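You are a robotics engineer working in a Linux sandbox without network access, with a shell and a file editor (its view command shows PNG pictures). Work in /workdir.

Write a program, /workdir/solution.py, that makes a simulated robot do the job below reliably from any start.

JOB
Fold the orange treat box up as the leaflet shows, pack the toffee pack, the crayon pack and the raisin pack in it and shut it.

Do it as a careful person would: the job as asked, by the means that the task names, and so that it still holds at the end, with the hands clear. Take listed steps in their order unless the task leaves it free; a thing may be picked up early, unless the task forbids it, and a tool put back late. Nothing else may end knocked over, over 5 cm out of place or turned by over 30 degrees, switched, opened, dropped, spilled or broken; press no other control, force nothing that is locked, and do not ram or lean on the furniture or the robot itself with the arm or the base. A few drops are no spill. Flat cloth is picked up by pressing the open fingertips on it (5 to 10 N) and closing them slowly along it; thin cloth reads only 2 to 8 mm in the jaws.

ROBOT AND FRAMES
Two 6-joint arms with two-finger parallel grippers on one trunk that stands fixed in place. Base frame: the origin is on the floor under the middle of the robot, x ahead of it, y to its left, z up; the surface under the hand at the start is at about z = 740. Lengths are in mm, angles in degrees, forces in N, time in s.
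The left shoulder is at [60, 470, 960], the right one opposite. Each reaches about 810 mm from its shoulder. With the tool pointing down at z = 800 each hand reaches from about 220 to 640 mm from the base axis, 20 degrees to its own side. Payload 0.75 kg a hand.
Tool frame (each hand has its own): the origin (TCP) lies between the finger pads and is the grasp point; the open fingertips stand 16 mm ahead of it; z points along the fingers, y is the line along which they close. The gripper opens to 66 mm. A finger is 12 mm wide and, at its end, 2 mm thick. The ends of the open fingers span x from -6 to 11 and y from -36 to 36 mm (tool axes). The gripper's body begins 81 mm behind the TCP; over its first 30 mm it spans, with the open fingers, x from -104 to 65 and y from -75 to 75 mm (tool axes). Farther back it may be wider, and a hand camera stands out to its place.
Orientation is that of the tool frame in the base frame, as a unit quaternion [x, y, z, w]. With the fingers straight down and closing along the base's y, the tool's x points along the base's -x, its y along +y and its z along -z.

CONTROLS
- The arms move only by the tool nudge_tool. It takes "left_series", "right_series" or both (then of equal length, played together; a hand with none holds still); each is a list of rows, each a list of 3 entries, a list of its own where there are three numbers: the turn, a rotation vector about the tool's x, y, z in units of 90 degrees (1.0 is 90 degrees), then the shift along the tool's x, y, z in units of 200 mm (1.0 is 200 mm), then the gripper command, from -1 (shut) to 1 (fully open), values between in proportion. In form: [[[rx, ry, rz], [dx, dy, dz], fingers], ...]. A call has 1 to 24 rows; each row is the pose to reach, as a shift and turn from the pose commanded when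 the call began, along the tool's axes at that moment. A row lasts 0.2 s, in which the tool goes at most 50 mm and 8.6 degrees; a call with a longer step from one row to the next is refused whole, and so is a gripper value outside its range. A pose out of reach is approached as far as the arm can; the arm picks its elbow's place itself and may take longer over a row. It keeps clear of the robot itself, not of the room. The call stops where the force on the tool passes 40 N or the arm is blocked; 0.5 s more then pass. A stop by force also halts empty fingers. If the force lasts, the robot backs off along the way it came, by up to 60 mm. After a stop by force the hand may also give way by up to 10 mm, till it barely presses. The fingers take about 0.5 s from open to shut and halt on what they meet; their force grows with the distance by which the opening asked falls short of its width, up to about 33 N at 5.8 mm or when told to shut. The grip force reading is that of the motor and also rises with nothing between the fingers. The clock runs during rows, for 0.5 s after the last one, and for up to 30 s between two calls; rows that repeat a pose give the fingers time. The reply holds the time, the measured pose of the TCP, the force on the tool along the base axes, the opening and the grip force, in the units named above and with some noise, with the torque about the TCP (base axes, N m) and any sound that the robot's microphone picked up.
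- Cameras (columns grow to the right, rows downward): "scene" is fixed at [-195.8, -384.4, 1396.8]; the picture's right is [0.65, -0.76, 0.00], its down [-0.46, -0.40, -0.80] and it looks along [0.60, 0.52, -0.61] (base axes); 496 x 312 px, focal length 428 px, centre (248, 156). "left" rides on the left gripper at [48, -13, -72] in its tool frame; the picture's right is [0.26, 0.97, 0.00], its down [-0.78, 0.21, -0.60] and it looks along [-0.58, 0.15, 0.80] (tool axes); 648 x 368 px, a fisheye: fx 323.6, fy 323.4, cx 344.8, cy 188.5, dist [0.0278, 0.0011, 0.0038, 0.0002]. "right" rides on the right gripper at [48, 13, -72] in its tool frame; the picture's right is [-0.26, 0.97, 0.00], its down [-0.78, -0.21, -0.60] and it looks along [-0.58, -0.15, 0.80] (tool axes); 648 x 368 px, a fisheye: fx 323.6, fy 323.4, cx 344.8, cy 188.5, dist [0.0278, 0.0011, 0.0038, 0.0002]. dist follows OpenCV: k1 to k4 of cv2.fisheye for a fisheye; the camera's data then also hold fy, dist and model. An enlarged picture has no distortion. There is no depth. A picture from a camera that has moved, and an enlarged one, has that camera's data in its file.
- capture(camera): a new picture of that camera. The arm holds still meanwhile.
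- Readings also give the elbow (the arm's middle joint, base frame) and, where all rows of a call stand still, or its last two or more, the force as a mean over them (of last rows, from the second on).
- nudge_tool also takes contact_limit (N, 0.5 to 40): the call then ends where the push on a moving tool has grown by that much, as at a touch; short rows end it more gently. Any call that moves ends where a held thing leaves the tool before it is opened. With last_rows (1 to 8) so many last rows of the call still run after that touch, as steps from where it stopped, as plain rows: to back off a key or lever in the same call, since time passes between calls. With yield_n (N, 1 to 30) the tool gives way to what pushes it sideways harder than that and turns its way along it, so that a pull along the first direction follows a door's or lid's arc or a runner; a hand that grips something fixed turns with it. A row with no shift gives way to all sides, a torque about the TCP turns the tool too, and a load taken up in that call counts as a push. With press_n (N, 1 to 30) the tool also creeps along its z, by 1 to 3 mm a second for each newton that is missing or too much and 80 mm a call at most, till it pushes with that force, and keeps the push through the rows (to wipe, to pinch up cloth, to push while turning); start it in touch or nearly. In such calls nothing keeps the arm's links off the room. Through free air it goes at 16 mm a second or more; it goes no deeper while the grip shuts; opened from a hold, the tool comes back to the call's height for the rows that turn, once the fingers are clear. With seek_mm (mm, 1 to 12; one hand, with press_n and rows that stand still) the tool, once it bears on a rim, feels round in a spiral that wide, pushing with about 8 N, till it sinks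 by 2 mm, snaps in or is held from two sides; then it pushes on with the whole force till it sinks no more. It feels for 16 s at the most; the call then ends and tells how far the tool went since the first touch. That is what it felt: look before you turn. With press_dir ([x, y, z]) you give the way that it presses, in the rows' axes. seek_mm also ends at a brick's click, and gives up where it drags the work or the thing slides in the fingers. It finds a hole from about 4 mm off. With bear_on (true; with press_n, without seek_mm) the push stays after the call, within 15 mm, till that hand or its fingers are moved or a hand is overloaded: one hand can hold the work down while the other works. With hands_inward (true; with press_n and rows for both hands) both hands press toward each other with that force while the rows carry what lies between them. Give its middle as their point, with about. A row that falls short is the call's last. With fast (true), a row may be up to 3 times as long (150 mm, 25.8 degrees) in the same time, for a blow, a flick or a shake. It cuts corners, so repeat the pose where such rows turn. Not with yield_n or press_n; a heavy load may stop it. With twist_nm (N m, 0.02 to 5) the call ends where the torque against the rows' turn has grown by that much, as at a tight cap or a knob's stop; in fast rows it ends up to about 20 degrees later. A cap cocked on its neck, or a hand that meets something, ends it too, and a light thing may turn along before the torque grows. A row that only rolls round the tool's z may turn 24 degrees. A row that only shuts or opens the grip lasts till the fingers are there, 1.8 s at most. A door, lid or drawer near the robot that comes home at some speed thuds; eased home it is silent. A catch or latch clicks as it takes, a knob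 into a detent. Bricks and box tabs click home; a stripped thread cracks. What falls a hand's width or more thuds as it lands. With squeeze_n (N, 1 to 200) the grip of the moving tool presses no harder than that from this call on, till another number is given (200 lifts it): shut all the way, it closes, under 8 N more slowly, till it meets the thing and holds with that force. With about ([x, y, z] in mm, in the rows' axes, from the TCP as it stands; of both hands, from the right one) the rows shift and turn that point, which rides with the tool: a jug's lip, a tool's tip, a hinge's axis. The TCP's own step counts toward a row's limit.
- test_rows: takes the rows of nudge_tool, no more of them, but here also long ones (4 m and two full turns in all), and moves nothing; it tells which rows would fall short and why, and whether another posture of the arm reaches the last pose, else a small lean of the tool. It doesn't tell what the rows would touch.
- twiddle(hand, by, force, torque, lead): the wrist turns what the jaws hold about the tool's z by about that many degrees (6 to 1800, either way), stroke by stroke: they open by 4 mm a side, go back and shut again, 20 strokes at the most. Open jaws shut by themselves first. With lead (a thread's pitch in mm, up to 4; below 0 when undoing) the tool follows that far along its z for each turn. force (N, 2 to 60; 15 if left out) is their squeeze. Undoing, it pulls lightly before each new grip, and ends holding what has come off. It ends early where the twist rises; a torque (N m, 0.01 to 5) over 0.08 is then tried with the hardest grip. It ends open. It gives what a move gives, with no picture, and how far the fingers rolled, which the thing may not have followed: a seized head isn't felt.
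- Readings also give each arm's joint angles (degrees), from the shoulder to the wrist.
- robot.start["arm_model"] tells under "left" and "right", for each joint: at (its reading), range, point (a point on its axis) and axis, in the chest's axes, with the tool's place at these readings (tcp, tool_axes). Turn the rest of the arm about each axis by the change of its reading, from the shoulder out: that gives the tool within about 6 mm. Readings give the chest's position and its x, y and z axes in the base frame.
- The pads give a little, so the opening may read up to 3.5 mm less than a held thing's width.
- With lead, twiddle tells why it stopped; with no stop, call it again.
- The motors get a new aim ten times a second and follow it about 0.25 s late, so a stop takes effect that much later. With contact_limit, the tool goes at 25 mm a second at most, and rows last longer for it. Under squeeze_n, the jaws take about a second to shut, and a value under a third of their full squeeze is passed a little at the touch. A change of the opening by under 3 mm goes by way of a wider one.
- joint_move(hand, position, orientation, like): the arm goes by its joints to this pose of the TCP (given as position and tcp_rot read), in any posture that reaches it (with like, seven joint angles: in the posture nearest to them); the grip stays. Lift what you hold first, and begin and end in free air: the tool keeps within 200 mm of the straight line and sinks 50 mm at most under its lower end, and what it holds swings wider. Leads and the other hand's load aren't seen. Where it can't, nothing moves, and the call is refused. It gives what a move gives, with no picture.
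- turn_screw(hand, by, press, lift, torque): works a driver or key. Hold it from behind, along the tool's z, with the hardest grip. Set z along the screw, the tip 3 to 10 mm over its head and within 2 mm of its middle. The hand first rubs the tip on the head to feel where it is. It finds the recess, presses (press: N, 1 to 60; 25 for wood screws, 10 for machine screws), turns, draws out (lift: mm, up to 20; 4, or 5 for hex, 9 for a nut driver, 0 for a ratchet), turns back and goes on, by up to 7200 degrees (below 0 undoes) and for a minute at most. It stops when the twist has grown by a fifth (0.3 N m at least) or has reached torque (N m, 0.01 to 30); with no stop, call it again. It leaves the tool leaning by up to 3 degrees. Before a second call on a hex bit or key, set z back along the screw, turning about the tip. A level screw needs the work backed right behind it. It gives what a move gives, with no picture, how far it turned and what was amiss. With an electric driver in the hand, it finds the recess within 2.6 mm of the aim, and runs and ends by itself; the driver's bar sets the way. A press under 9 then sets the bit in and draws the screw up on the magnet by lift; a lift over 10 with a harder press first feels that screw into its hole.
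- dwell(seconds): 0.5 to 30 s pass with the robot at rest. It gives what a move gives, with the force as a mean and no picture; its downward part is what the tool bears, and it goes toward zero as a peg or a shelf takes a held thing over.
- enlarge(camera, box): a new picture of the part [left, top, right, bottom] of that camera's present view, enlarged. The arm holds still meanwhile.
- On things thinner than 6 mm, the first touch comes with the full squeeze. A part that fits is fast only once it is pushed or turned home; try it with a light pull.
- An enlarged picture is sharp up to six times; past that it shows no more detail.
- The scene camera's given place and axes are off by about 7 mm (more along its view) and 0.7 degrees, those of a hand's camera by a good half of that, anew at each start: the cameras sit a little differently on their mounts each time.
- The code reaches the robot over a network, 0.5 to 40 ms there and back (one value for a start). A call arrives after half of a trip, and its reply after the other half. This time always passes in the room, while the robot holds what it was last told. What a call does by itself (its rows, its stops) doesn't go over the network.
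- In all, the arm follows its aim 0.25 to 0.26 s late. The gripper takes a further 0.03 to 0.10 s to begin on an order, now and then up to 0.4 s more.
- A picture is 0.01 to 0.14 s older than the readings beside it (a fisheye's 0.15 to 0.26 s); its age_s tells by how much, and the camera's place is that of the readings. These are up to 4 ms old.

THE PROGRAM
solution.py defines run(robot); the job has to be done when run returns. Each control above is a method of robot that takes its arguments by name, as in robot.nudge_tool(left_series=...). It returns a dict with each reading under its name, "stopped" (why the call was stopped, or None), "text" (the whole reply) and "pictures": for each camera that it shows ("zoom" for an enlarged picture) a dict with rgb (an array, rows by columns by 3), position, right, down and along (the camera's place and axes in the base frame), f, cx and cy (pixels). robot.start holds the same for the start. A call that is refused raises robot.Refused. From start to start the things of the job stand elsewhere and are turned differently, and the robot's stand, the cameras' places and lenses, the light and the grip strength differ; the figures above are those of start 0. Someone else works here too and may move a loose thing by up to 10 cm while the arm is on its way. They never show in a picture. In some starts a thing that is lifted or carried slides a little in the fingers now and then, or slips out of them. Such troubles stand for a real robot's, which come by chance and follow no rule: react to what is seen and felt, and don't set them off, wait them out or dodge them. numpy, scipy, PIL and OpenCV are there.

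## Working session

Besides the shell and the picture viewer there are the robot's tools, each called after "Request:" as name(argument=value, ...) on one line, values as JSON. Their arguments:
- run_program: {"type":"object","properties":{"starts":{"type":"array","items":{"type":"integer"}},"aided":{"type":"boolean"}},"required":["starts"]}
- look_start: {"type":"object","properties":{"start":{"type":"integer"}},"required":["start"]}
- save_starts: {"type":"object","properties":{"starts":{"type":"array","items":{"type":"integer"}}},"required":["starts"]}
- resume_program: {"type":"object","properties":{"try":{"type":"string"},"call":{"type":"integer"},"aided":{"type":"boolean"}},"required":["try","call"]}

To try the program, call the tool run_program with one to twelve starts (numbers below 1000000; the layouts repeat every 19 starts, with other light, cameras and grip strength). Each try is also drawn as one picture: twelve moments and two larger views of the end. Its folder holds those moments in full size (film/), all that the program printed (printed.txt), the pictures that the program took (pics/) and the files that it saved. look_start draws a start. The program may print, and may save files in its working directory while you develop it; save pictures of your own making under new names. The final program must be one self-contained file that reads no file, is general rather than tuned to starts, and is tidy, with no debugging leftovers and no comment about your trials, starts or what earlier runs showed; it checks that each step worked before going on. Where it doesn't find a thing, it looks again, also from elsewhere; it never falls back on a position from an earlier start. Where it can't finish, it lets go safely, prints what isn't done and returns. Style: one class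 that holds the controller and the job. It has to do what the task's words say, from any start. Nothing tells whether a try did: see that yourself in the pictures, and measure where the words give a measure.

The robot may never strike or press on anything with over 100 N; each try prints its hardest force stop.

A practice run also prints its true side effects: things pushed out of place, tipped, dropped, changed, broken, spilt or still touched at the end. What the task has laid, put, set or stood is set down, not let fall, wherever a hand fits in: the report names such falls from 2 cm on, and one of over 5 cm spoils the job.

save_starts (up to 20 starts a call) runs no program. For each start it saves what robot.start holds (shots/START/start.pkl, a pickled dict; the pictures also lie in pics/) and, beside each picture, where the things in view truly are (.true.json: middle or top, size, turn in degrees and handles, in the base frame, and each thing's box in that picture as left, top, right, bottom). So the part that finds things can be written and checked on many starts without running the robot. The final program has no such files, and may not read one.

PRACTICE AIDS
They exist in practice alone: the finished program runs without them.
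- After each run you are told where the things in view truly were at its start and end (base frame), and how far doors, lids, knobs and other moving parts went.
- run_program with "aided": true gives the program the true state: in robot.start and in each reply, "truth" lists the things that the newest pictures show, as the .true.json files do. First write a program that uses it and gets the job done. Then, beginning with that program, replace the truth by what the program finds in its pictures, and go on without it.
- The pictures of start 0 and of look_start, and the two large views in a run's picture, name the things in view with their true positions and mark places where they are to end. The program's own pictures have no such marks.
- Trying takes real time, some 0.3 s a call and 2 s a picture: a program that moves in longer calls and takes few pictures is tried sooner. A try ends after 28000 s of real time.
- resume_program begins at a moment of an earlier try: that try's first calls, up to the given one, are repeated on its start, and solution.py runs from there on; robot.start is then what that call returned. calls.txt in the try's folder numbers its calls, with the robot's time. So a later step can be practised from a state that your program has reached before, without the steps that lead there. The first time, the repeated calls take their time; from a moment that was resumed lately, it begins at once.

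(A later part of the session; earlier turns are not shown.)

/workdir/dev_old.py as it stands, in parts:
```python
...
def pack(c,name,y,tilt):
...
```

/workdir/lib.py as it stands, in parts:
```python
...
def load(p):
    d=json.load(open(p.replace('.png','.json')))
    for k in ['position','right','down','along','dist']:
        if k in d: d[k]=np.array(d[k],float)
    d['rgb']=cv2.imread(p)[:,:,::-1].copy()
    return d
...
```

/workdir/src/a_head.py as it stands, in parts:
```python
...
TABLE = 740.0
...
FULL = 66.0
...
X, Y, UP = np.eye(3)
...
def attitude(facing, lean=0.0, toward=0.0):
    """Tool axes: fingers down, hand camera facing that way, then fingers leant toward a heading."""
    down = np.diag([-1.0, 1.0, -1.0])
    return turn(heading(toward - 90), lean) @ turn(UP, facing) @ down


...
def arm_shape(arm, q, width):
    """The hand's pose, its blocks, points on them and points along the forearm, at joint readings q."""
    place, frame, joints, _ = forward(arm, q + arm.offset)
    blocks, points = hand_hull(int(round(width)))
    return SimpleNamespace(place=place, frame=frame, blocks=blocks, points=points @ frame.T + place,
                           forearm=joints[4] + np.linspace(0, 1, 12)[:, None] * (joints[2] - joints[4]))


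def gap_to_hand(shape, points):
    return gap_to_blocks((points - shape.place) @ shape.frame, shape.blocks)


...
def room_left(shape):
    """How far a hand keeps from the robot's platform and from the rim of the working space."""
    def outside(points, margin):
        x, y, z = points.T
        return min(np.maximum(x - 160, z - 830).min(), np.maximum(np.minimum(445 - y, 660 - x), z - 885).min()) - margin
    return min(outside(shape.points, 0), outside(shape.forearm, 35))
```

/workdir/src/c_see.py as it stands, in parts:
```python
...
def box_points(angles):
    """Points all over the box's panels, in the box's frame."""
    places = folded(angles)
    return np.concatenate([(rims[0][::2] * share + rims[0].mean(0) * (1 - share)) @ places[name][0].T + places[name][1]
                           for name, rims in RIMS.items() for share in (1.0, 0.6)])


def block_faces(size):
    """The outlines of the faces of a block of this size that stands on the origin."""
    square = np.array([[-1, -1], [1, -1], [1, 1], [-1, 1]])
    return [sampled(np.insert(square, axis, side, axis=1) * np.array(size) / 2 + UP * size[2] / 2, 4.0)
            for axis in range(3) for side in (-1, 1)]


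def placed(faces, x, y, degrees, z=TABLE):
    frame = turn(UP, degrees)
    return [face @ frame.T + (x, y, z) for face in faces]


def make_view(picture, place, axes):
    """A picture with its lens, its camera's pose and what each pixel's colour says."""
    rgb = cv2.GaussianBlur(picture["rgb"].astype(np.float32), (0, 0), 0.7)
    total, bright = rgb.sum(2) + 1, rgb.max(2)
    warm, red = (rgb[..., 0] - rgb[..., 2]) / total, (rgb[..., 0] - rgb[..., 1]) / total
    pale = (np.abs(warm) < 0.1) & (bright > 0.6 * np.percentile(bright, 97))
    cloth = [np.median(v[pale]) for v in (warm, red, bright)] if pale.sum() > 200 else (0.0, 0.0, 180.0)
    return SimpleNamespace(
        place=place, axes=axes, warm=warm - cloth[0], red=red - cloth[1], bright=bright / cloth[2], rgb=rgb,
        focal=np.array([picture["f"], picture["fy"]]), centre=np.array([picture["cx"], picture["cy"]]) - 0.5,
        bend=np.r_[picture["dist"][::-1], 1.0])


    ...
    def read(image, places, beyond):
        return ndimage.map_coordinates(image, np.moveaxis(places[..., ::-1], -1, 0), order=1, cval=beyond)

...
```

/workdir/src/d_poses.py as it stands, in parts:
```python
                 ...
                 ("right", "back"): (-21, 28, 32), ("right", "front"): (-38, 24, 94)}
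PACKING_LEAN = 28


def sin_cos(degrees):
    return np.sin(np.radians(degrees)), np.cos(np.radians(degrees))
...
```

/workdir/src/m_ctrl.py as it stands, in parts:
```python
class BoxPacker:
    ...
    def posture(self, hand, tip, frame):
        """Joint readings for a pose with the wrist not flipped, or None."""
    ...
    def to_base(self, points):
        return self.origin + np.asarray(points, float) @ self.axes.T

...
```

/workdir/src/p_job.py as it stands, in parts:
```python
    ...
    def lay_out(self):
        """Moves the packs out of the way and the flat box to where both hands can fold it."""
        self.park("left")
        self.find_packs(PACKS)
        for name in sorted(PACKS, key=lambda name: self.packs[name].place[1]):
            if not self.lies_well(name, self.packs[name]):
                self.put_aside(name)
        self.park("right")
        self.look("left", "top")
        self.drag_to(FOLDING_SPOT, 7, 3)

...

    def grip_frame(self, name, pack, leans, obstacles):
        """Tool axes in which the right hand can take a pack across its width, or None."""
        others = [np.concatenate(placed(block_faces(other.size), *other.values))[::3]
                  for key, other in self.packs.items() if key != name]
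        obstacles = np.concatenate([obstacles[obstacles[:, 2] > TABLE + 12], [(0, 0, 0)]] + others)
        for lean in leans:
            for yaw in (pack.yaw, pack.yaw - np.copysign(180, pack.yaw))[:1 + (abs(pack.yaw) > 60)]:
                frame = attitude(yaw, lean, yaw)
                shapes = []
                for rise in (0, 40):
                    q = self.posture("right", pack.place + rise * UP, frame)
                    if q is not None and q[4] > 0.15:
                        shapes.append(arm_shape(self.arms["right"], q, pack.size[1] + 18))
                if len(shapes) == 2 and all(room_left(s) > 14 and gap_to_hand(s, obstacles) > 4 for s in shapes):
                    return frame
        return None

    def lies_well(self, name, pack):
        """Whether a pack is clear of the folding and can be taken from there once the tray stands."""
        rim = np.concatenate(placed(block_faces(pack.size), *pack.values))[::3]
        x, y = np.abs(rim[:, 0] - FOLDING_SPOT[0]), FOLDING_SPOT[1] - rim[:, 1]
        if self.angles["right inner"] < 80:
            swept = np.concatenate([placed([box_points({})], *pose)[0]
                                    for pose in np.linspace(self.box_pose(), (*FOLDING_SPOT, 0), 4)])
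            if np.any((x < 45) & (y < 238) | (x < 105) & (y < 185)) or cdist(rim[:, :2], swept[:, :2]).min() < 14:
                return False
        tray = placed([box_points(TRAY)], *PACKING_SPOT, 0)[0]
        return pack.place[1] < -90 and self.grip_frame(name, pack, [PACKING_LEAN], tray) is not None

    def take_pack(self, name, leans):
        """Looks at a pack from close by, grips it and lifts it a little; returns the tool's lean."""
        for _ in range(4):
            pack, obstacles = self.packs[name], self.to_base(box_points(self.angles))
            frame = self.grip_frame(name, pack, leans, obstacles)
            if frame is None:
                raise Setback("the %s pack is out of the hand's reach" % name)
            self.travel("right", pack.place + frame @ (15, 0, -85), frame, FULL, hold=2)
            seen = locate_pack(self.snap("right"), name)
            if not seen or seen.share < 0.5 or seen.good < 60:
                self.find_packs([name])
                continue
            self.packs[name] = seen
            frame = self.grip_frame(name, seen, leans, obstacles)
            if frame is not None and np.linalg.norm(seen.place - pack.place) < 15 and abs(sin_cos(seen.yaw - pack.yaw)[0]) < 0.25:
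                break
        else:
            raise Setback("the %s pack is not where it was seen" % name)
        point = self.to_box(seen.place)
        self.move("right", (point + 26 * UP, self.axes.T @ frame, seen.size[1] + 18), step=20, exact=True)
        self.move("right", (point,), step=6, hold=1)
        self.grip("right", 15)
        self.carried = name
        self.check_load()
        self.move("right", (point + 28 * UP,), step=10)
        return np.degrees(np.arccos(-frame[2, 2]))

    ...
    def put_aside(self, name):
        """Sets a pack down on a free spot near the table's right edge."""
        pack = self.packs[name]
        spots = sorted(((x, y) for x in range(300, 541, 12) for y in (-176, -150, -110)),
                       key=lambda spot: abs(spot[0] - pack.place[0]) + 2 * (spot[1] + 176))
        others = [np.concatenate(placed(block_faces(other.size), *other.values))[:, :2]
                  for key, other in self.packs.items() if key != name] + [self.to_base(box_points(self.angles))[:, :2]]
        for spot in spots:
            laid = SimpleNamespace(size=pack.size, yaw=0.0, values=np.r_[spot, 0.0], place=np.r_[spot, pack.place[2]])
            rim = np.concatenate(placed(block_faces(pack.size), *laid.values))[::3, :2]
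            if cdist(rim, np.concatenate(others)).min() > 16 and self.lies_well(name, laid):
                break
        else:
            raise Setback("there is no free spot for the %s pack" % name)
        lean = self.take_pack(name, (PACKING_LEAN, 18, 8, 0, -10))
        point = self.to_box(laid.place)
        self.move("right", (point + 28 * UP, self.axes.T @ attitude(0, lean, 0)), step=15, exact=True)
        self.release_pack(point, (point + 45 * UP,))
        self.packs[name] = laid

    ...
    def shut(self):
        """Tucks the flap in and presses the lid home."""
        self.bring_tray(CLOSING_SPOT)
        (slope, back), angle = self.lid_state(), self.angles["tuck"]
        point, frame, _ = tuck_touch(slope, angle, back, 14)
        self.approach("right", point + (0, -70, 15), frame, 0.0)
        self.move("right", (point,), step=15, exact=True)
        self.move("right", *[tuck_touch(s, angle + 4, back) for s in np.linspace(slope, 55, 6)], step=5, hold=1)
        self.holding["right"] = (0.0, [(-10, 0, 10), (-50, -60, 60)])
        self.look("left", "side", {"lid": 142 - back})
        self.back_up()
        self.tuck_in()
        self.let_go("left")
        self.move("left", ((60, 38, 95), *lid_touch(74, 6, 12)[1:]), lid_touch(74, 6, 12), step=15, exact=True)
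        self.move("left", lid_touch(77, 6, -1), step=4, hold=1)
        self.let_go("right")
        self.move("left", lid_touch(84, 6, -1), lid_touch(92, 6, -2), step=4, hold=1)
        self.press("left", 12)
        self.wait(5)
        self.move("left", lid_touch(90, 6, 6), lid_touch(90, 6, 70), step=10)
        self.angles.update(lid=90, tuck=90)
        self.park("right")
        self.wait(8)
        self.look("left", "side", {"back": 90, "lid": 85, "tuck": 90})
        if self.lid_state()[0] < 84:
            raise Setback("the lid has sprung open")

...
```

```bash
cd /workdir; cat mock.py; cat ex/full.py; cat last sh; ls runs | tail -3
```

```text
import sys,pickle,json,os,copy,numpy as np,cv2
from types import SimpleNamespace
from scipy.spatial.transform import Rotation as Rot
GAP=float(os.environ.get('GAP',12))
os.makedirs('/tmp/m',exist_ok=True); os.chdir('/tmp/m')
G={}; exec(compile(open('/workdir/solution.py').read(),'/workdir/solution.py','exec'),G); g=SimpleNamespace(**G)
G['deflection']=lambda *a:np.zeros(6)
COL={'crayon':(55,100,170),'toffee':(220,190,60),'raisin':(200,50,35)}
class Mock:
    class Refused(Exception): pass
    def __init__(s,n):
        s.start=pickle.load(open(f'/workdir/shots/{n}/start.pkl','rb')); T={}
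        for c in ['scene','left','right']:
            for t in json.load(open(f'/workdir/shots/{n}/pics/000_{c}.true.json'))['things']: T[t['name']]=t
        s.t=0; s.calls=0; s.pics=0; b=T['orange treat box']; s.blank=[*b['centre'][:2],b['yaw']+90]
        s.packs={k:[*T[k+' pack']['centre'][:2],T[k+' pack']['yaw']+90] for k in COL}
        s.arms={h:g.make_arm(s.start,h) for h in g.HANDS}; s.q={h:a.rest.copy() for h,a in s.arms.items()}; s.c=copy.deepcopy(s.q); s.w={h:66 for h in s.q}
        s.qlog=[]; s.off={h:np.zeros(6) for h in s.q}; s.flat=True
    def sync(s,dev):
        s.flat=False; s.packs={k:p.values for k,p in dev.packs.items()}
        for h,a in dev.arms.items(): s.q[h]=a.read.copy(); s.c[h]=a.sent.copy(); s.arms[h].offset=a.offset; s.arms[h].mount=a.mount
    def nudge_tool(s,**kw):
        H=[h for h in s.q if kw.get(h+'_series') is not None]; base={h:g.forward(s.arms[h],s.c[h])[:2] for h in H}; d=s.dev
        n=len(kw[H[0]+'_series']); assert 1<=n<=24; gaps=[]; low=room=bx=999; q5=9; free=d.where.startswith('travel')
        box=d.to_base(g.box_points(d.angles))
        for k in range(n):
            for h in H:
                r,dd,gr=kw[h+'_series'][k]; a=s.arms[h]; p0,r0=base[h]; assert -1<=gr<=1
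                s.c[h]=g.inverse(a,p0+r0@np.array(dd)*200,r0@g.rot(np.array(r)*np.pi/2),s.c[h]); s.w[h]=(gr+1)*33
                s.q[h]=np.clip(s.q[h],s.c[h]+g.JOINT_LAG[1],s.c[h]+g.JOINT_LAG[0]); s.qlog.append((h,s.q[h].copy())); q5=min(q5,s.q[h][4])
            S={h:g.arm_shape(s.arms[h],s.q[h],s.w[h]) for h in s.q}
            for h in H:
                low=min(low,(g.block_points(g.HAND_BLOCKS)@S[h].frame.T+S[h].place)[:,2].min()-740); room=min(room,g.room_left(S[h]))
                if free: bx=min(bx,g.gap_to_hand(S[h],box))
            gaps.append(g.arm_gap(*S.values()))
        o=''
        if min(gaps)<GAP: o+=' GAP %d'%min(gaps)
        if low<-6 or room<12: o+=' ROOM table %.0f room %.0f'%(low,room)
        if bx<8: o+=' BOX %.0f'%bx
        if q5<.12: o+=' q5 %.0f'%np.degrees(q5)
        if o: print('   #',s.calls+1,d.where,o)
        s.t+=n*.2+.5; s.calls+=1
        if free: s.tt=getattr(s,'tt',0)+n*.2+.5
        return s.reply()
    def reply(s):
        d=s.dev; o=dict(stopped=None,text='heard: click' if 'roll_side' in d.where else 't: 0',t=round(s.t,1))
        for h,q in s.q.items():
            p,r=g.forward(s.arms[h],q)[:2]; w=s.w[h]
            if h=='right' and w<1 and 'pack' in d.where+'pack'*bool(d.carried):
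                k=d.carried or min(s.packs,key=lambda k:np.linalg.norm(p[:2]-s.packs[k][:2])); w=g.PACKS[k].size[0]-1
                if d.carried: t=p+r@g.TIP; s.packs[k]=[t[0],t[1],np.degrees(np.arctan2(-r[0,1],r[1,1]))]
            o[h+'_position']=p; o[h+'_tcp_rot']=Rot.from_matrix(r).as_quat(); o[h+'_joint angles']=np.insert(np.degrees(q),2,0); o[h+'_wrist_force']=[0,0,0]; o[h+'_grip_width']=w; o[h+'_gripper_force']=0
        return o
    def dwell(s,seconds): s.t+=seconds; return s.reply()
    def capture(s,camera):
        s.pics+=1; s.calls+=1; d=s.dev; a=s.arms[camera]; p=dict(s.start['pictures'][camera]); v=g.make_view(p,*g.camera_pose(a,s.q[camera]+a.offset,a.mount))
        im=np.full((368,648,3),(60,40,30),np.uint8)
        def paint(F,c,hull=False):
            L=g.pixel_loops(v,F)
            if hull: L=[cv2.convexHull(l.astype(np.float32))[:,0] for l in L]
            m=g.covered((368*2,648*2),[l*2+.5 for l in L]); m=cv2.erode(cv2.morphologyEx(m,cv2.MORPH_CLOSE,np.ones((7,7))),np.ones((2,2)))
            m=cv2.resize(m.astype(np.float32),(648,368),interpolation=cv2.INTER_AREA)[...,None]; im[:]=im*(1-m)+m*np.array(c)
        paint([g.sampled(np.array([[x,y,740.],[x+100,y,740],[x+100,y+100,740],[x,y+100,740]]),10) for x in range(215,800,100) for y in range(-220,500,100)],(190,195,200))
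        if any('drag_to' in l for l in [open('log.txt').read()]) or d.angles['left back ear']: s.flat=False
        paint(g.placed(g.box_faces(d.angles),*(s.blank if s.flat else d.box_pose())),(215,100,35))
        for k,q in s.packs.items():
            w,l,h=g.PACKS[k].size
            if k in d.packed: q=[*d.to_base((4,g.PACKS[k].place,0))[:2],0]
            if k!=d.carried and (k not in d.packed or d.angles['lid']<20): paint(g.placed(g.block_faces((l,w,h)),*q),COL[k])
        o=g.OTHER[camera]; S=g.arm_shape(s.arms[o],s.q[o],s.w[o])
        F=[g.block_points(b[None])@S.frame.T+S.place for b in S.blocks]+[c+g.block_points(np.array([[[-30.]*3,[30.]*3]])) for c in S.forearm]
        F=[f for f in F if ((f-v.place)@v.axes[:,2]).min()>10]
        if F: paint(F,(25,22,22),True)
        S=g.arm_shape(a,s.q[camera],66); e=g.FINGER[0]+(g.FINGER[1]-g.FINGER[0])*3.6; F=[]
        for sd in (1,-1):
            r=[np.array([[x0,sd*(y0+s.w[camera]/2-33),z],[x1,sd*(y0+s.w[camera]/2-33),z],[x1,sd*(y1+s.w[camera]/2-33),z],[x0,sd*(y1+s.w[camera]/2-33),z]]) for z,x0,x1,y0,y1 in (g.FINGER[0],e)]
            F+=[g.sampled(np.array([r[0][k-1],r[0][k],r[1][k],r[1][k-1]]),3)@S.frame.T+S.place for k in range(4)]
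        paint(F,(25,22,22)); p['rgb']=im; cv2.imwrite('m%03d.png'%s.calls,im[...,::-1])
        return dict(text='taken',stopped=None,pictures={camera:p})
if __name__=='__main__':
    os.system('rm -f /tmp/m/*'); m=Mock(int(sys.argv[1]) if len(sys.argv)>1 else 5)
    G['run'](m)
    print('mock ok t=%.0f travel=%.0f calls=%d pics=%d'%(m.t,m.tt,m.calls,m.pics))
    for h in m.q:
        Q=np.degrees([q for k,q in m.qlog if k==h])
        if len(Q): print(h,Q.min(0).round(),Q.max(0).round())
def run(robot):
    Dev(robot).do_job()
#!/bin/bash
ls -d /workdir/runs/* | tail -1
#!/bin/bash
cut -c1-235 $(/workdir/last)/printed.txt | sed 's/ [lr][fb]e=89//g; s/ [lr]o=[89][09]//g; s/ lt=80//; s/ li=9[89]//; s/ rt=87//; s/ ri=92//' | tail -${1:-40}
075_start5
076_start5
077_start5
```

```bash
cd /workdir; python3 - <<'E'
import re
p='src/p_job.py'; s=open(p).read()
a=s.index('    def grip_frame'); b=s.index('    def lies_well')
s=s[:a]+'''    def grip_frame(self, name, pack, leans, box, margin=4.0):
        """Tool axes in which the right hand can look at a pack and take it across its width, or None."""
        others = np.concatenate([[(0, 0, 0)]] + [pack_points(other) for key, other in self.packs.items() if key != name])
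        box = np.concatenate([[(0, 0, 0)], box[box[:, 2] > TABLE + 12]])

        def fits(shift, frame, width):
            q = self.posture("right", pack.place + shift, frame)
            if q is None or q[4] < 0.15:
                return False
            shape = arm_shape(self.arms["right"], q, width)
            return room_left(shape) > 10 + margin and gap_to_hand(shape, box) > margin and gap_to_hand(shape, others) > 3

        for lean in leans:
            for yaw in (pack.yaw, pack.yaw - np.copysign(180, pack.yaw))[:1 + (abs(pack.yaw) > 60)]:
                frame = attitude(yaw, lean, yaw)
                if all(fits(shift, frame, width) for shift, width in (
                        (0, pack.size[1] + 18), (40 * UP, pack.size[1] + 18), (frame @ PACK_VIEW, FULL))):
                    return frame
        return None

'''+s[b:]
s=s.replace("rim = np.concatenate(placed(block_faces(pack.size), *pack.values))[::3]\n        x, y","rim = pack_points(pack)\n        x, y")
s=s.replace("self.grip_frame(name, pack, [PACKING_LEAN], tray) is not None","self.grip_frame(name, pack, [PACKING_LEAN], tray, margin) is not None")
s=s.replace("def lies_well(self, name, pack):","def lies_well(self, name, pack, margin=16.0):")
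s=s.replace("            if not self.lies_well(name, self.packs[name]):\n                self.put_aside(name)\n            self.put_in","            if not self.lies_well(name, self.packs[name], 8.0):\n                self.put_aside(name)\n            self.put_in")
s=s.replace("frame @ (15, 0, -85)","frame @ PACK_VIEW")
s=s.replace("""[np.concatenate(placed(block_faces(other.size), *other.values))[:, :2]
                  for key, other in self.packs.items() if key != name] + [self.to_base(box_points(self.angles))[:, :2]]""","""[pack_points(other) for key, other in self.packs.items() if key != name]
        others = np.concatenate(others + [self.to_base(box_points(self.angles))])[:, :2]""")
s=s.replace("""            rim = np.concatenate(placed(block_faces(pack.size), *laid.values))[::3, :2]
            if cdist(rim, np.concatenate(others)).min() > 16 and""","""            if cdist(pack_points(laid)[:, :2], others).min() > 16 and""")
open(p,'w').write(s)
p='src/c_see.py'; s=open(p).read()
s=s.replace('''def make_view(''','''def pack_points(pack):
    return np.concatenate(placed(block_faces(pack.size), *pack.values))[::3]


def make_view(''',1)
open(p,'w').write(s)
p='src/d_poses.py'; s=open(p).read()
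s=s.replace("PACKING_LEAN = 28\n","PACKING_LEAN = 28\n# From a pack to where the fingertips wait while the hand's camera looks at it, in tool axes.\nPACK_VIEW = np.array([15.0, 0.0, -85.0])\n")
open(p,'w').write(s)
E
./b ex/full.py; time python3 mock.py 5 2>&1 | grep -v "heard" | cut -c1-200 | tail -70
```

```text
  pack toffee [ 337.4 -168.1   -8.9] g128 0.98 h18
  pack crayon [ 540.6 -110.1   -2.8] g166 1.00 h17
  look 50 g233 1.00 at[399.2 89.3 2.1] z-0.1 sd[0.2 0.5 0.1]
  look 58 g228 1.00 at[368.2 110.2 0.1] z-0.1 sd[0.2 0.5 0.1]
MARK raise_walls call 58 t 102.4
  look 78 g233 1.00 at[368.5 110.3 0.1] z-0.1 sd[0.3 0.4 0.1] lbe=20~2 lfe=18~4
  look 83 g207 1.00 at[368.8 110.4 0.2] z-0.1 sd[0.3 0.4 0.1]
   # 86 crank_wall:1089<raise_walls  ROOM table 28 room 4
   # 87 crank_wall:1090<raise_walls  ROOM table 27 room 7
  look 99 g166 0.99 at[369.1 110.5 0.3] z0.1 sd[0.4 0.6 0.2] B=78~1 lbe=26~2
   # 100 crank_wall:1089<raise_walls  ROOM table 26 room 4
   # 101 crank_wall:1090<raise_walls  ROOM table 26 room 8
  look 114 g169 0.99 at[369.3 110.5 0.4] z-0.1 sd[0.4 0.6 0.1] F=78~1 lfe=25~2
MARK fold_ears call 114 t 231.0
   # 116 fold_ear:1131<fold_ears  ROOM table 38 room 12
  look 132 g181 1.00 at[369.6 110.4 0.4] z-0.1 sd[0.3 0.5 0.1] B=76~1 lbe=81~25 lfe=79~24
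  look 142 g151 1.00 at[369.8 110.4 0.5] z0.1 sd[0.7 0.6 0.2]
  look 157 g177 1.00 at[370.1 110.5 0.5] z0.1 sd[0.4 0.5 0.1] B=76~1 rbe=80~25 rfe=79~25
MARK fold_sides call 157 t 336.4
  look 163 g152 0.99 at[370.7 110.6 0.4] z0.0 sd[0.5 0.4 0.3] B=85~1
  look 183 g249 0.99 at[371.2 110.8 0.6] z-0.2 sd[0.3 0.2 0.1]
  look 209 g176 1.00 at[360.3 30.1 0.1] z-0.0 sd[0.5 0.5 0.3] F=84~1 B=84~1
MARK fill call 209 t 435.1
  look 212 g153 0.99 at[360.7 29.8 0.2] z-0.1 sd[0.6 0.6 0.4]
  pack crayon [ 430.9 -174.2   -0.9] g69 1.00 h17
  pack toffee [ 336.4 -166.3   -9.2] g128 1.00 h18
  pack crayon [ 432.4 -175.9   -0.2] g127 1.00 h17
  pack raisin [ 519.7 -186.    -0.4] g116 0.98 h18
  pack toffee [ 337.4 -168.1   -9.2] g126 0.98 h18
  pack crayon [ 432.2 -175.9    0.1] g168 0.99 h17
  look 222 g202 1.00 at[361. 30. 0.3] z0.2 sd[0.5 0.6 0.3]
  pack toffee [ 337.3 -168.    -8.9] g147 0.99 h18
  look 234 g199 1.00 at[361. 30. 0.3] z0.1 sd[0.5 0.6 0.3]
  pack raisin [ 519.5 -186.1    0.2] g131 0.99 h18
  look 246 g198 1.00 at[360.9 30. 0.3] z0.2 sd[0.5 0.6 0.3]
  look 252 g148 0.99 at[361.2 29.7 0.2] z-0.1 sd[0.6 0.6 0.4]
  pack crayon [364.6  30.2   0.2] g167 0.94 h17
  pack toffee [363.8  71.2   0.6] g133 0.99 h18
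  pack raisin [363.9 -11.9  -0.3] g146 0.99 h18
MARK fold_wings call 252 t 501.1
  look 255 g187 1.00 at[361.6 29.9 0.2] z0.0 sd[0.5 0.5 0.2]
  look 265 g118 0.99 at[368.5 -25.2 0.1] z-0.0 sd[0.6 0.7 0.5] L=2~2
  look 278 g118 0.98 at[368.8 -25.3 0.2] z-0.0 sd[0.6 0.7 0.5] L=2~4 rw=84~1
  look 287 g190 1.00 at[382.3 75.2 0. ] z-0.0 sd[0.5 0.4 0.2]
  look 295 g165 1.00 at[382.6 75.3 0.1] z0.1 sd[0.5 0.4 0.3] L=3~2
  look 308 g121 1.00 at[382.8 75.8 -0.1] z0.1 sd[0.5 0.6 0.4] L=5~4 lw=85~1
MARK fold_tuck call 308 t 606.1
  look 310 g172 1.00 at[383.2 76.1 0.1] z0.0 sd[0.5 0.5 0.3] L=4~1 T=0~2
  look 327 g183 0.99 at[383.4 76.2 0.2] z-0.1 sd[0.5 0.5 0.2] B=90~1 L=30~1 T=47~2
MARK shut call 327 t 650.4
   # 327 shut:1508<attempt  GAP 9
  look 332 g177 0.99 at[383.6 76.4 0.2] z-0.0 sd[0.5 0.5 0.3] L=52~1
  look 368 g188 0.99 at[383.8 76.6 0.3] z-0.1 sd[0.5 0.5 0.3] B=90~1 L=84~1 T=90~25
Setback while shutting the lid: the lid has sprung open.
  look 371 g184 1.00 at[384.1 76.8 0.4] z-0.1 sd[0.5 0.5 0.3]
  look 375 g182 1.00 at[384.3 76.9 0.5] z-0.1 sd[0.5 0.5 0.3] L=52~1
  look 411 g187 0.99 at[384.5 77.1 0.6] z-0.1 sd[0.5 0.5 0.3] B=90~1 L=83~1 T=90~25
Setback while shutting the lid: the lid has sprung open.
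  look 414 g186 0.99 at[384.8 77.2 0.7] z-0.1 sd[0.5 0.5 0.3]
  look 418 g182 1.00 at[385. 77.4 0.8] z-0.1 sd[0.5 0.5 0.3] L=52~1
  look 454 g188 0.99 at[385.3 77.6 0.9] z-0.1 sd[0.5 0.5 0.3] B=90~1 L=83~1 T=90~25
Setback while shutting the lid: the lid has sprung open.
  look 457 g193 0.99 at[385.5 77.8 1. ] z-0.1 sd[0.5 0.5 0.3]
  look 461 g189 0.99 at[385.9 78.1 1.2] z-0.1 sd[0.5 0.5 0.3] L=52~1
  look 497 g183 0.88 at[386. 78.2 1.2] z-0.0 sd[0.5 0.5 0.2] B=90~1 L=73~2 T=86~2
Setback while shutting the lid: the lid has sprung open.
Not done: shutting the lid.
mock ok t=967 travel=358 calls=486 pics=56
left [  10.   -3.   44.  -92.   17. -108.] [ 70.  59. 143. 146. 109. 146.]
right [ 21.   5.  34. -60.  17. -95.] [ 82.  57. 129.  81.  98. 121.]
real	0m31.529s
user	0m31.434s
sys	0m0.288s
```

```bash
cd /workdir; sed -i 's/{"back": 90, "lid": 85, "tuck": 90}/{"back": 90, "lid": 88, "tuck": 90}/' src/p_job.py; ./b ex/full.py; python3 - <<'E'
import json
for n in range(19):
    T={}
    for c in ['scene','left','right']:
        for t in json.load(open(f'/workdir/shots/{n}/pics/000_{c}.true.json'))['things']: T[t['name']]=t
    print(n,[(k,[round(x) for x in t.get('centre',t.get('top',[]))],[round(x) for x in t.get('size',[])]) for k,t in T.items() if 'box' not in k and 'pack' not in k and 'leaflet' not in k])
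E
```

```text
0 [('mug', [597, -330, 927], [116, 78, 95])]
1 [('mug', [597, -330, 927], [116, 78, 95])]
2 []
3 []
4 [('mug', [597, -330, 927], [116, 78, 95])]
5 []
6 []
7 []
8 [('mug', [597, -330, 927], [116, 78, 95])]
9 []
10 []
11 []
12 [('ball of twine', [572, 298, 776], [74, 74, 72]), ('mug', [597, -330, 927], [116, 78, 95]), ('tipped twine', [420, 416, 742], []), ('handle tip', [309, 392, 746], [12, 12, 31])]
13 []
14 [('mug', [597, -330, 927], [116, 78, 95])]
15 []
16 []
17 []
18 [('mug', [647, -330, 927], [116, 78, 95])]
```

Request:
run_program(starts=[5], aided=true)

```text
start 5: the program ran to its end; ended at 548 s after 303 calls; force stops 0; side effects: none; picture: runs/079_start5/film.png
truly, at the start (base frame, mm): orange treat box middle [399.0, 89.0, 741.0], turned -88.0 degrees; toffee pack middle [337.0, -168.0, 749.0], turned -99.0 degrees; orange treat box inside top [403.0, 89.0, 743.0], turned -88.0 degrees; crayon pack middle [540.0, -110.0, 748.0], turned -93.0 degrees; raisin pack middle [519.0, -186.0, 749.0], turned -90.0 degrees; orange treat box back wall middle [475.0, 91.0, 741.0], turned to -0.0 degrees (shut 90.0, open 0.0); orange treat box front wall middle [323.0, 86.0, 741.0], turned to 0.0 degrees (shut 90.0, open 0.0); orange treat box left outer wall middle [395.0, 197.0, 741.0], turned to -0.0 degrees (shut 90.0, open 0.0); orange treat box left back ear middle [470.0, 193.0, 741.0], turned to 0.0 degrees (shut 90.0, open 0.0); orange treat box left front ear middle [321.0, 188.0, 741.0], turned to -0.0 degrees (shut 90.0, open 0.0); orange treat box left wall top middle [394.0, 224.0, 741.0], turned to -0.0 degrees (shut 90.0, open 0.0); orange treat box right outer wall middle [403.0, -19.0, 741.0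], turned to -0.0 degrees (shut 90.0, open 0.0); orange treat box left inner wall middle [393.0, 251.0, 741.0], turned to 0.0 degrees (shut 90.0, open 0.0); orange treat box right back ear middle [477.0, -11.0, 741.0], turned to 0.0 degrees (shut 90.0, open 0.0); orange treat box right front ear middle [328.0, -16.0, 741.0], turned to -0.0 degrees (shut 90.0, open 0.0); orange treat box lid middle [549.0, 94.0, 741.0], turned to -0.0 degrees (shut 90.0, open 0.0)
truly, at the end (base frame, mm): orange treat box middle [366.0, 91.0, 742.0], turned -82.0 degrees; toffee pack middle [337.0, -168.0, 749.0], turned -99.0 degrees; orange treat box inside top [370.0, 91.0, 743.0], turned -82.0 degrees; crayon pack middle [442.0, -173.0, 748.0], turned -90.0 degrees; raisin pack middle [519.0, -186.0, 749.0], turned -90.0 degrees; orange treat box left lid wing middle [422.0, 189.0, 840.0], turned to 0.3 degrees (shut 90.0, open 0.0); handle tip middle [359.0, 342.0, 746.0], turned 0.0 degrees; orange treat box left inner wall middle [343.0, 252.0, 742.0], turned to -0.0 degrees (shut 90.0, open 0.0); handle tip middle [359.0, 390.0, 746.0], turned 0.0 degrees; orange treat box left back ear middle [407.0, 200.0, 764.0], turned to -0.3 degrees (shut 90.0, open 0.0); orange treat box left wall top middle [347.0, 225.0, 742.0], turned to -0.0 degrees (shut 90.0, open 0.0); orange treat box tuck flap middle [447.0, 102.0, 908.0], turned to -0.0 degrees (shut 90.0, open 0.0); orange treat box left front ear middle [297.0, 184.0, 764.0], turned to 2.2 degrees (shut 90.0, open 0.0); orange treat box left outer wall middle [351.0, 198.0, 742.0], turned to 0.4 degrees (shut 90.0, open 0.0); orange treat box lid middle [435.0, 101.0, 839.0], turned to 2.6 degrees (shut 90.0, open 0.0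); tipped twine middle [470.0, 366.0, 742.0]
truly, parts that move: orange treat box back wall turns from 90 (shut) to 0 (open) degrees: -0 at the start, -0.1 to 80.3 on the way, 78 at the end; orange treat box front wall turns from 90 (shut) to 0 (open) degrees: 0 at the start, 0 to 146.3 on the way, 79.6 at the end; orange treat box left outer wall turns from 90 (shut) to 0 (open) degrees: -0 at the start, -0 to 1.1 on the way, 0.4 at the end; orange treat box left back ear turns from 90 (shut) to 0 (open) degrees: 0 at the start, -40.2 to 50.7 on the way, -0.3 at the end; orange treat box left front ear turns from 90 (shut) to 0 (open) degrees: -0 at the start, -36.8 to 64.7 on the way, 2.2 at the end; orange treat box left wall top turns from 90 (shut) to 0 (open) degrees: -0 at the start, -0 to -0 on the way, -0 at the end; orange treat box right outer wall turns from 90 (shut) to 0 (open) degrees: -0 at the start, -0.1 to 1.1 on the way, -0 at the end; orange treat box left inner wall turns from 90 (shut) to 0 (open) degrees: 0 at the start, 0 to 0 on the way, -0 at the end
0.4 0.1] err[1.3 0.2 0.2] lbe=5~3(4) lfe=11~5(16)
  look 126 g226 0.99 at[378.1 88. 7.1] z-0.5 sd[0.3 0.4 0.1] err[2.1 0. 1.1] lbe=21~2(21) lfe=9~5(17)
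  look 137 g222 0.99 at[383.3 84.5 9. ] z-0.3 sd[0.3 0.5 0.1] err[2.3 -0.5 1. ] lfe=27~3(29)
  look 146 g212 0.99 at[380.9 80.7 10.2] z-0.3 sd[0.3 0.4 0.1] err[1.9 -0.3 0.2]
  look 164 g166 0.90 at[377.1 79.4 11.3] z0.4 sd[0.5 0.8 0.2] err[2.1 1.4 0.3] B=80~1(80) lbe=-0~2
  look 182 g155 0.80 at[378. 76.8 11.6] z0.5 sd[0.6 0.6 0.2] err[2. 0.8 0.6] F=81~1(80) lfe=2~2 rfe=-4~3(-12)
MARK fold_ears call 182 t 316.0
  look 195 g266 0.98 at[373.9 96. 9. ] z-0.7 sd[0.2 0.4 0.1] err[1.9 0. -0. ] rfe=-11~1
  look 206 g241 0.97 at[370.7 100.8 8.3] z-0.4 sd[0.3 0.4 0.1] err[1.7 -0.2 0.3]
  look 216 g229 0.95 at[373.3 104.6 7.3] z-0.4 sd[0.3 0.5 0.1] err[2.3 0.6 0.3]
  look 225 g161 0.86 at[370.7 102. 8.2] z0.2 sd[0.6 0.6 0.2] err[1.7 0. 0.2]
   ! 229 left hand out of reach, approached as far as the arm can: row 2 (row 2: the arm would meet the robot's body; short by 10.0 mm and 0.0 degrees)
Setback while folding in the ears: a move was cut short: out of reach.
  look 236 g187 0.91 at[369.9 99.1 7.8] z0.3 sd[0.6 0.7 0.2] err[0.9 1.1 0.8] rbe=-12~1
  look 243 g173 0.92 at[367.8 96.3 9. ] z0.3 sd[0.6 0.7 0.2] err[0.8 1.3 -0. ]
   ! 246 left hand out of reach, approached as far as the arm can: row 2 (row 2: the arm would meet the robot's body; short by 10.0 mm and 0.0 degrees)
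Setback while folding in the ears: a move was cut short: out of reach.
  look 253 g185 0.90 at[367.4 93.9 8.7] z0.4 sd[0.6 0.7 0.2] err[0.4 0.9 0.7]
  look 264 g241 0.93 at[373. 101.1 7.2] z-0.3 sd[0.3 0.4 0.1] err[2. 0.1 0.2]
  look 274 g172 0.92 at[371.3 101. 7.9] z0.2 sd[0.6 0.7 0.2] err[1.3 1. -0.1]
   ! 278 left hand out of reach, approached as far as the arm can: row 2 (row 2: the arm would meet the robot's body; short by 10.0 mm and 0.0 degrees)
Setback while folding in the ears: a move was cut short: out of reach.
  look 285 g180 0.90 at[371.3 98.8 7.8] z0.3 sd[0.8 0.8 0.3] err[1.3 0.8 0.8] lo=16~7(1)
  look 295 g172 0.94 at[367.6 94.1 9.4] z0.4 sd[0.6 0.7 0.2] err[1.6 0.1 0.4] ro=-6~1(-0) rt=10~2(1)
   ! 298 left hand out of reach, approached as far as the arm can: row 2 (row 2: the arm would meet the robot's body; short by 11.0 mm and 0.0 degrees)
Setback while folding in the ears: a move was cut short: out of reach.
Not done: folding in the ears, folding the side walls, packing, folding the wings, folding the tuck flap, shutting the lid.
```

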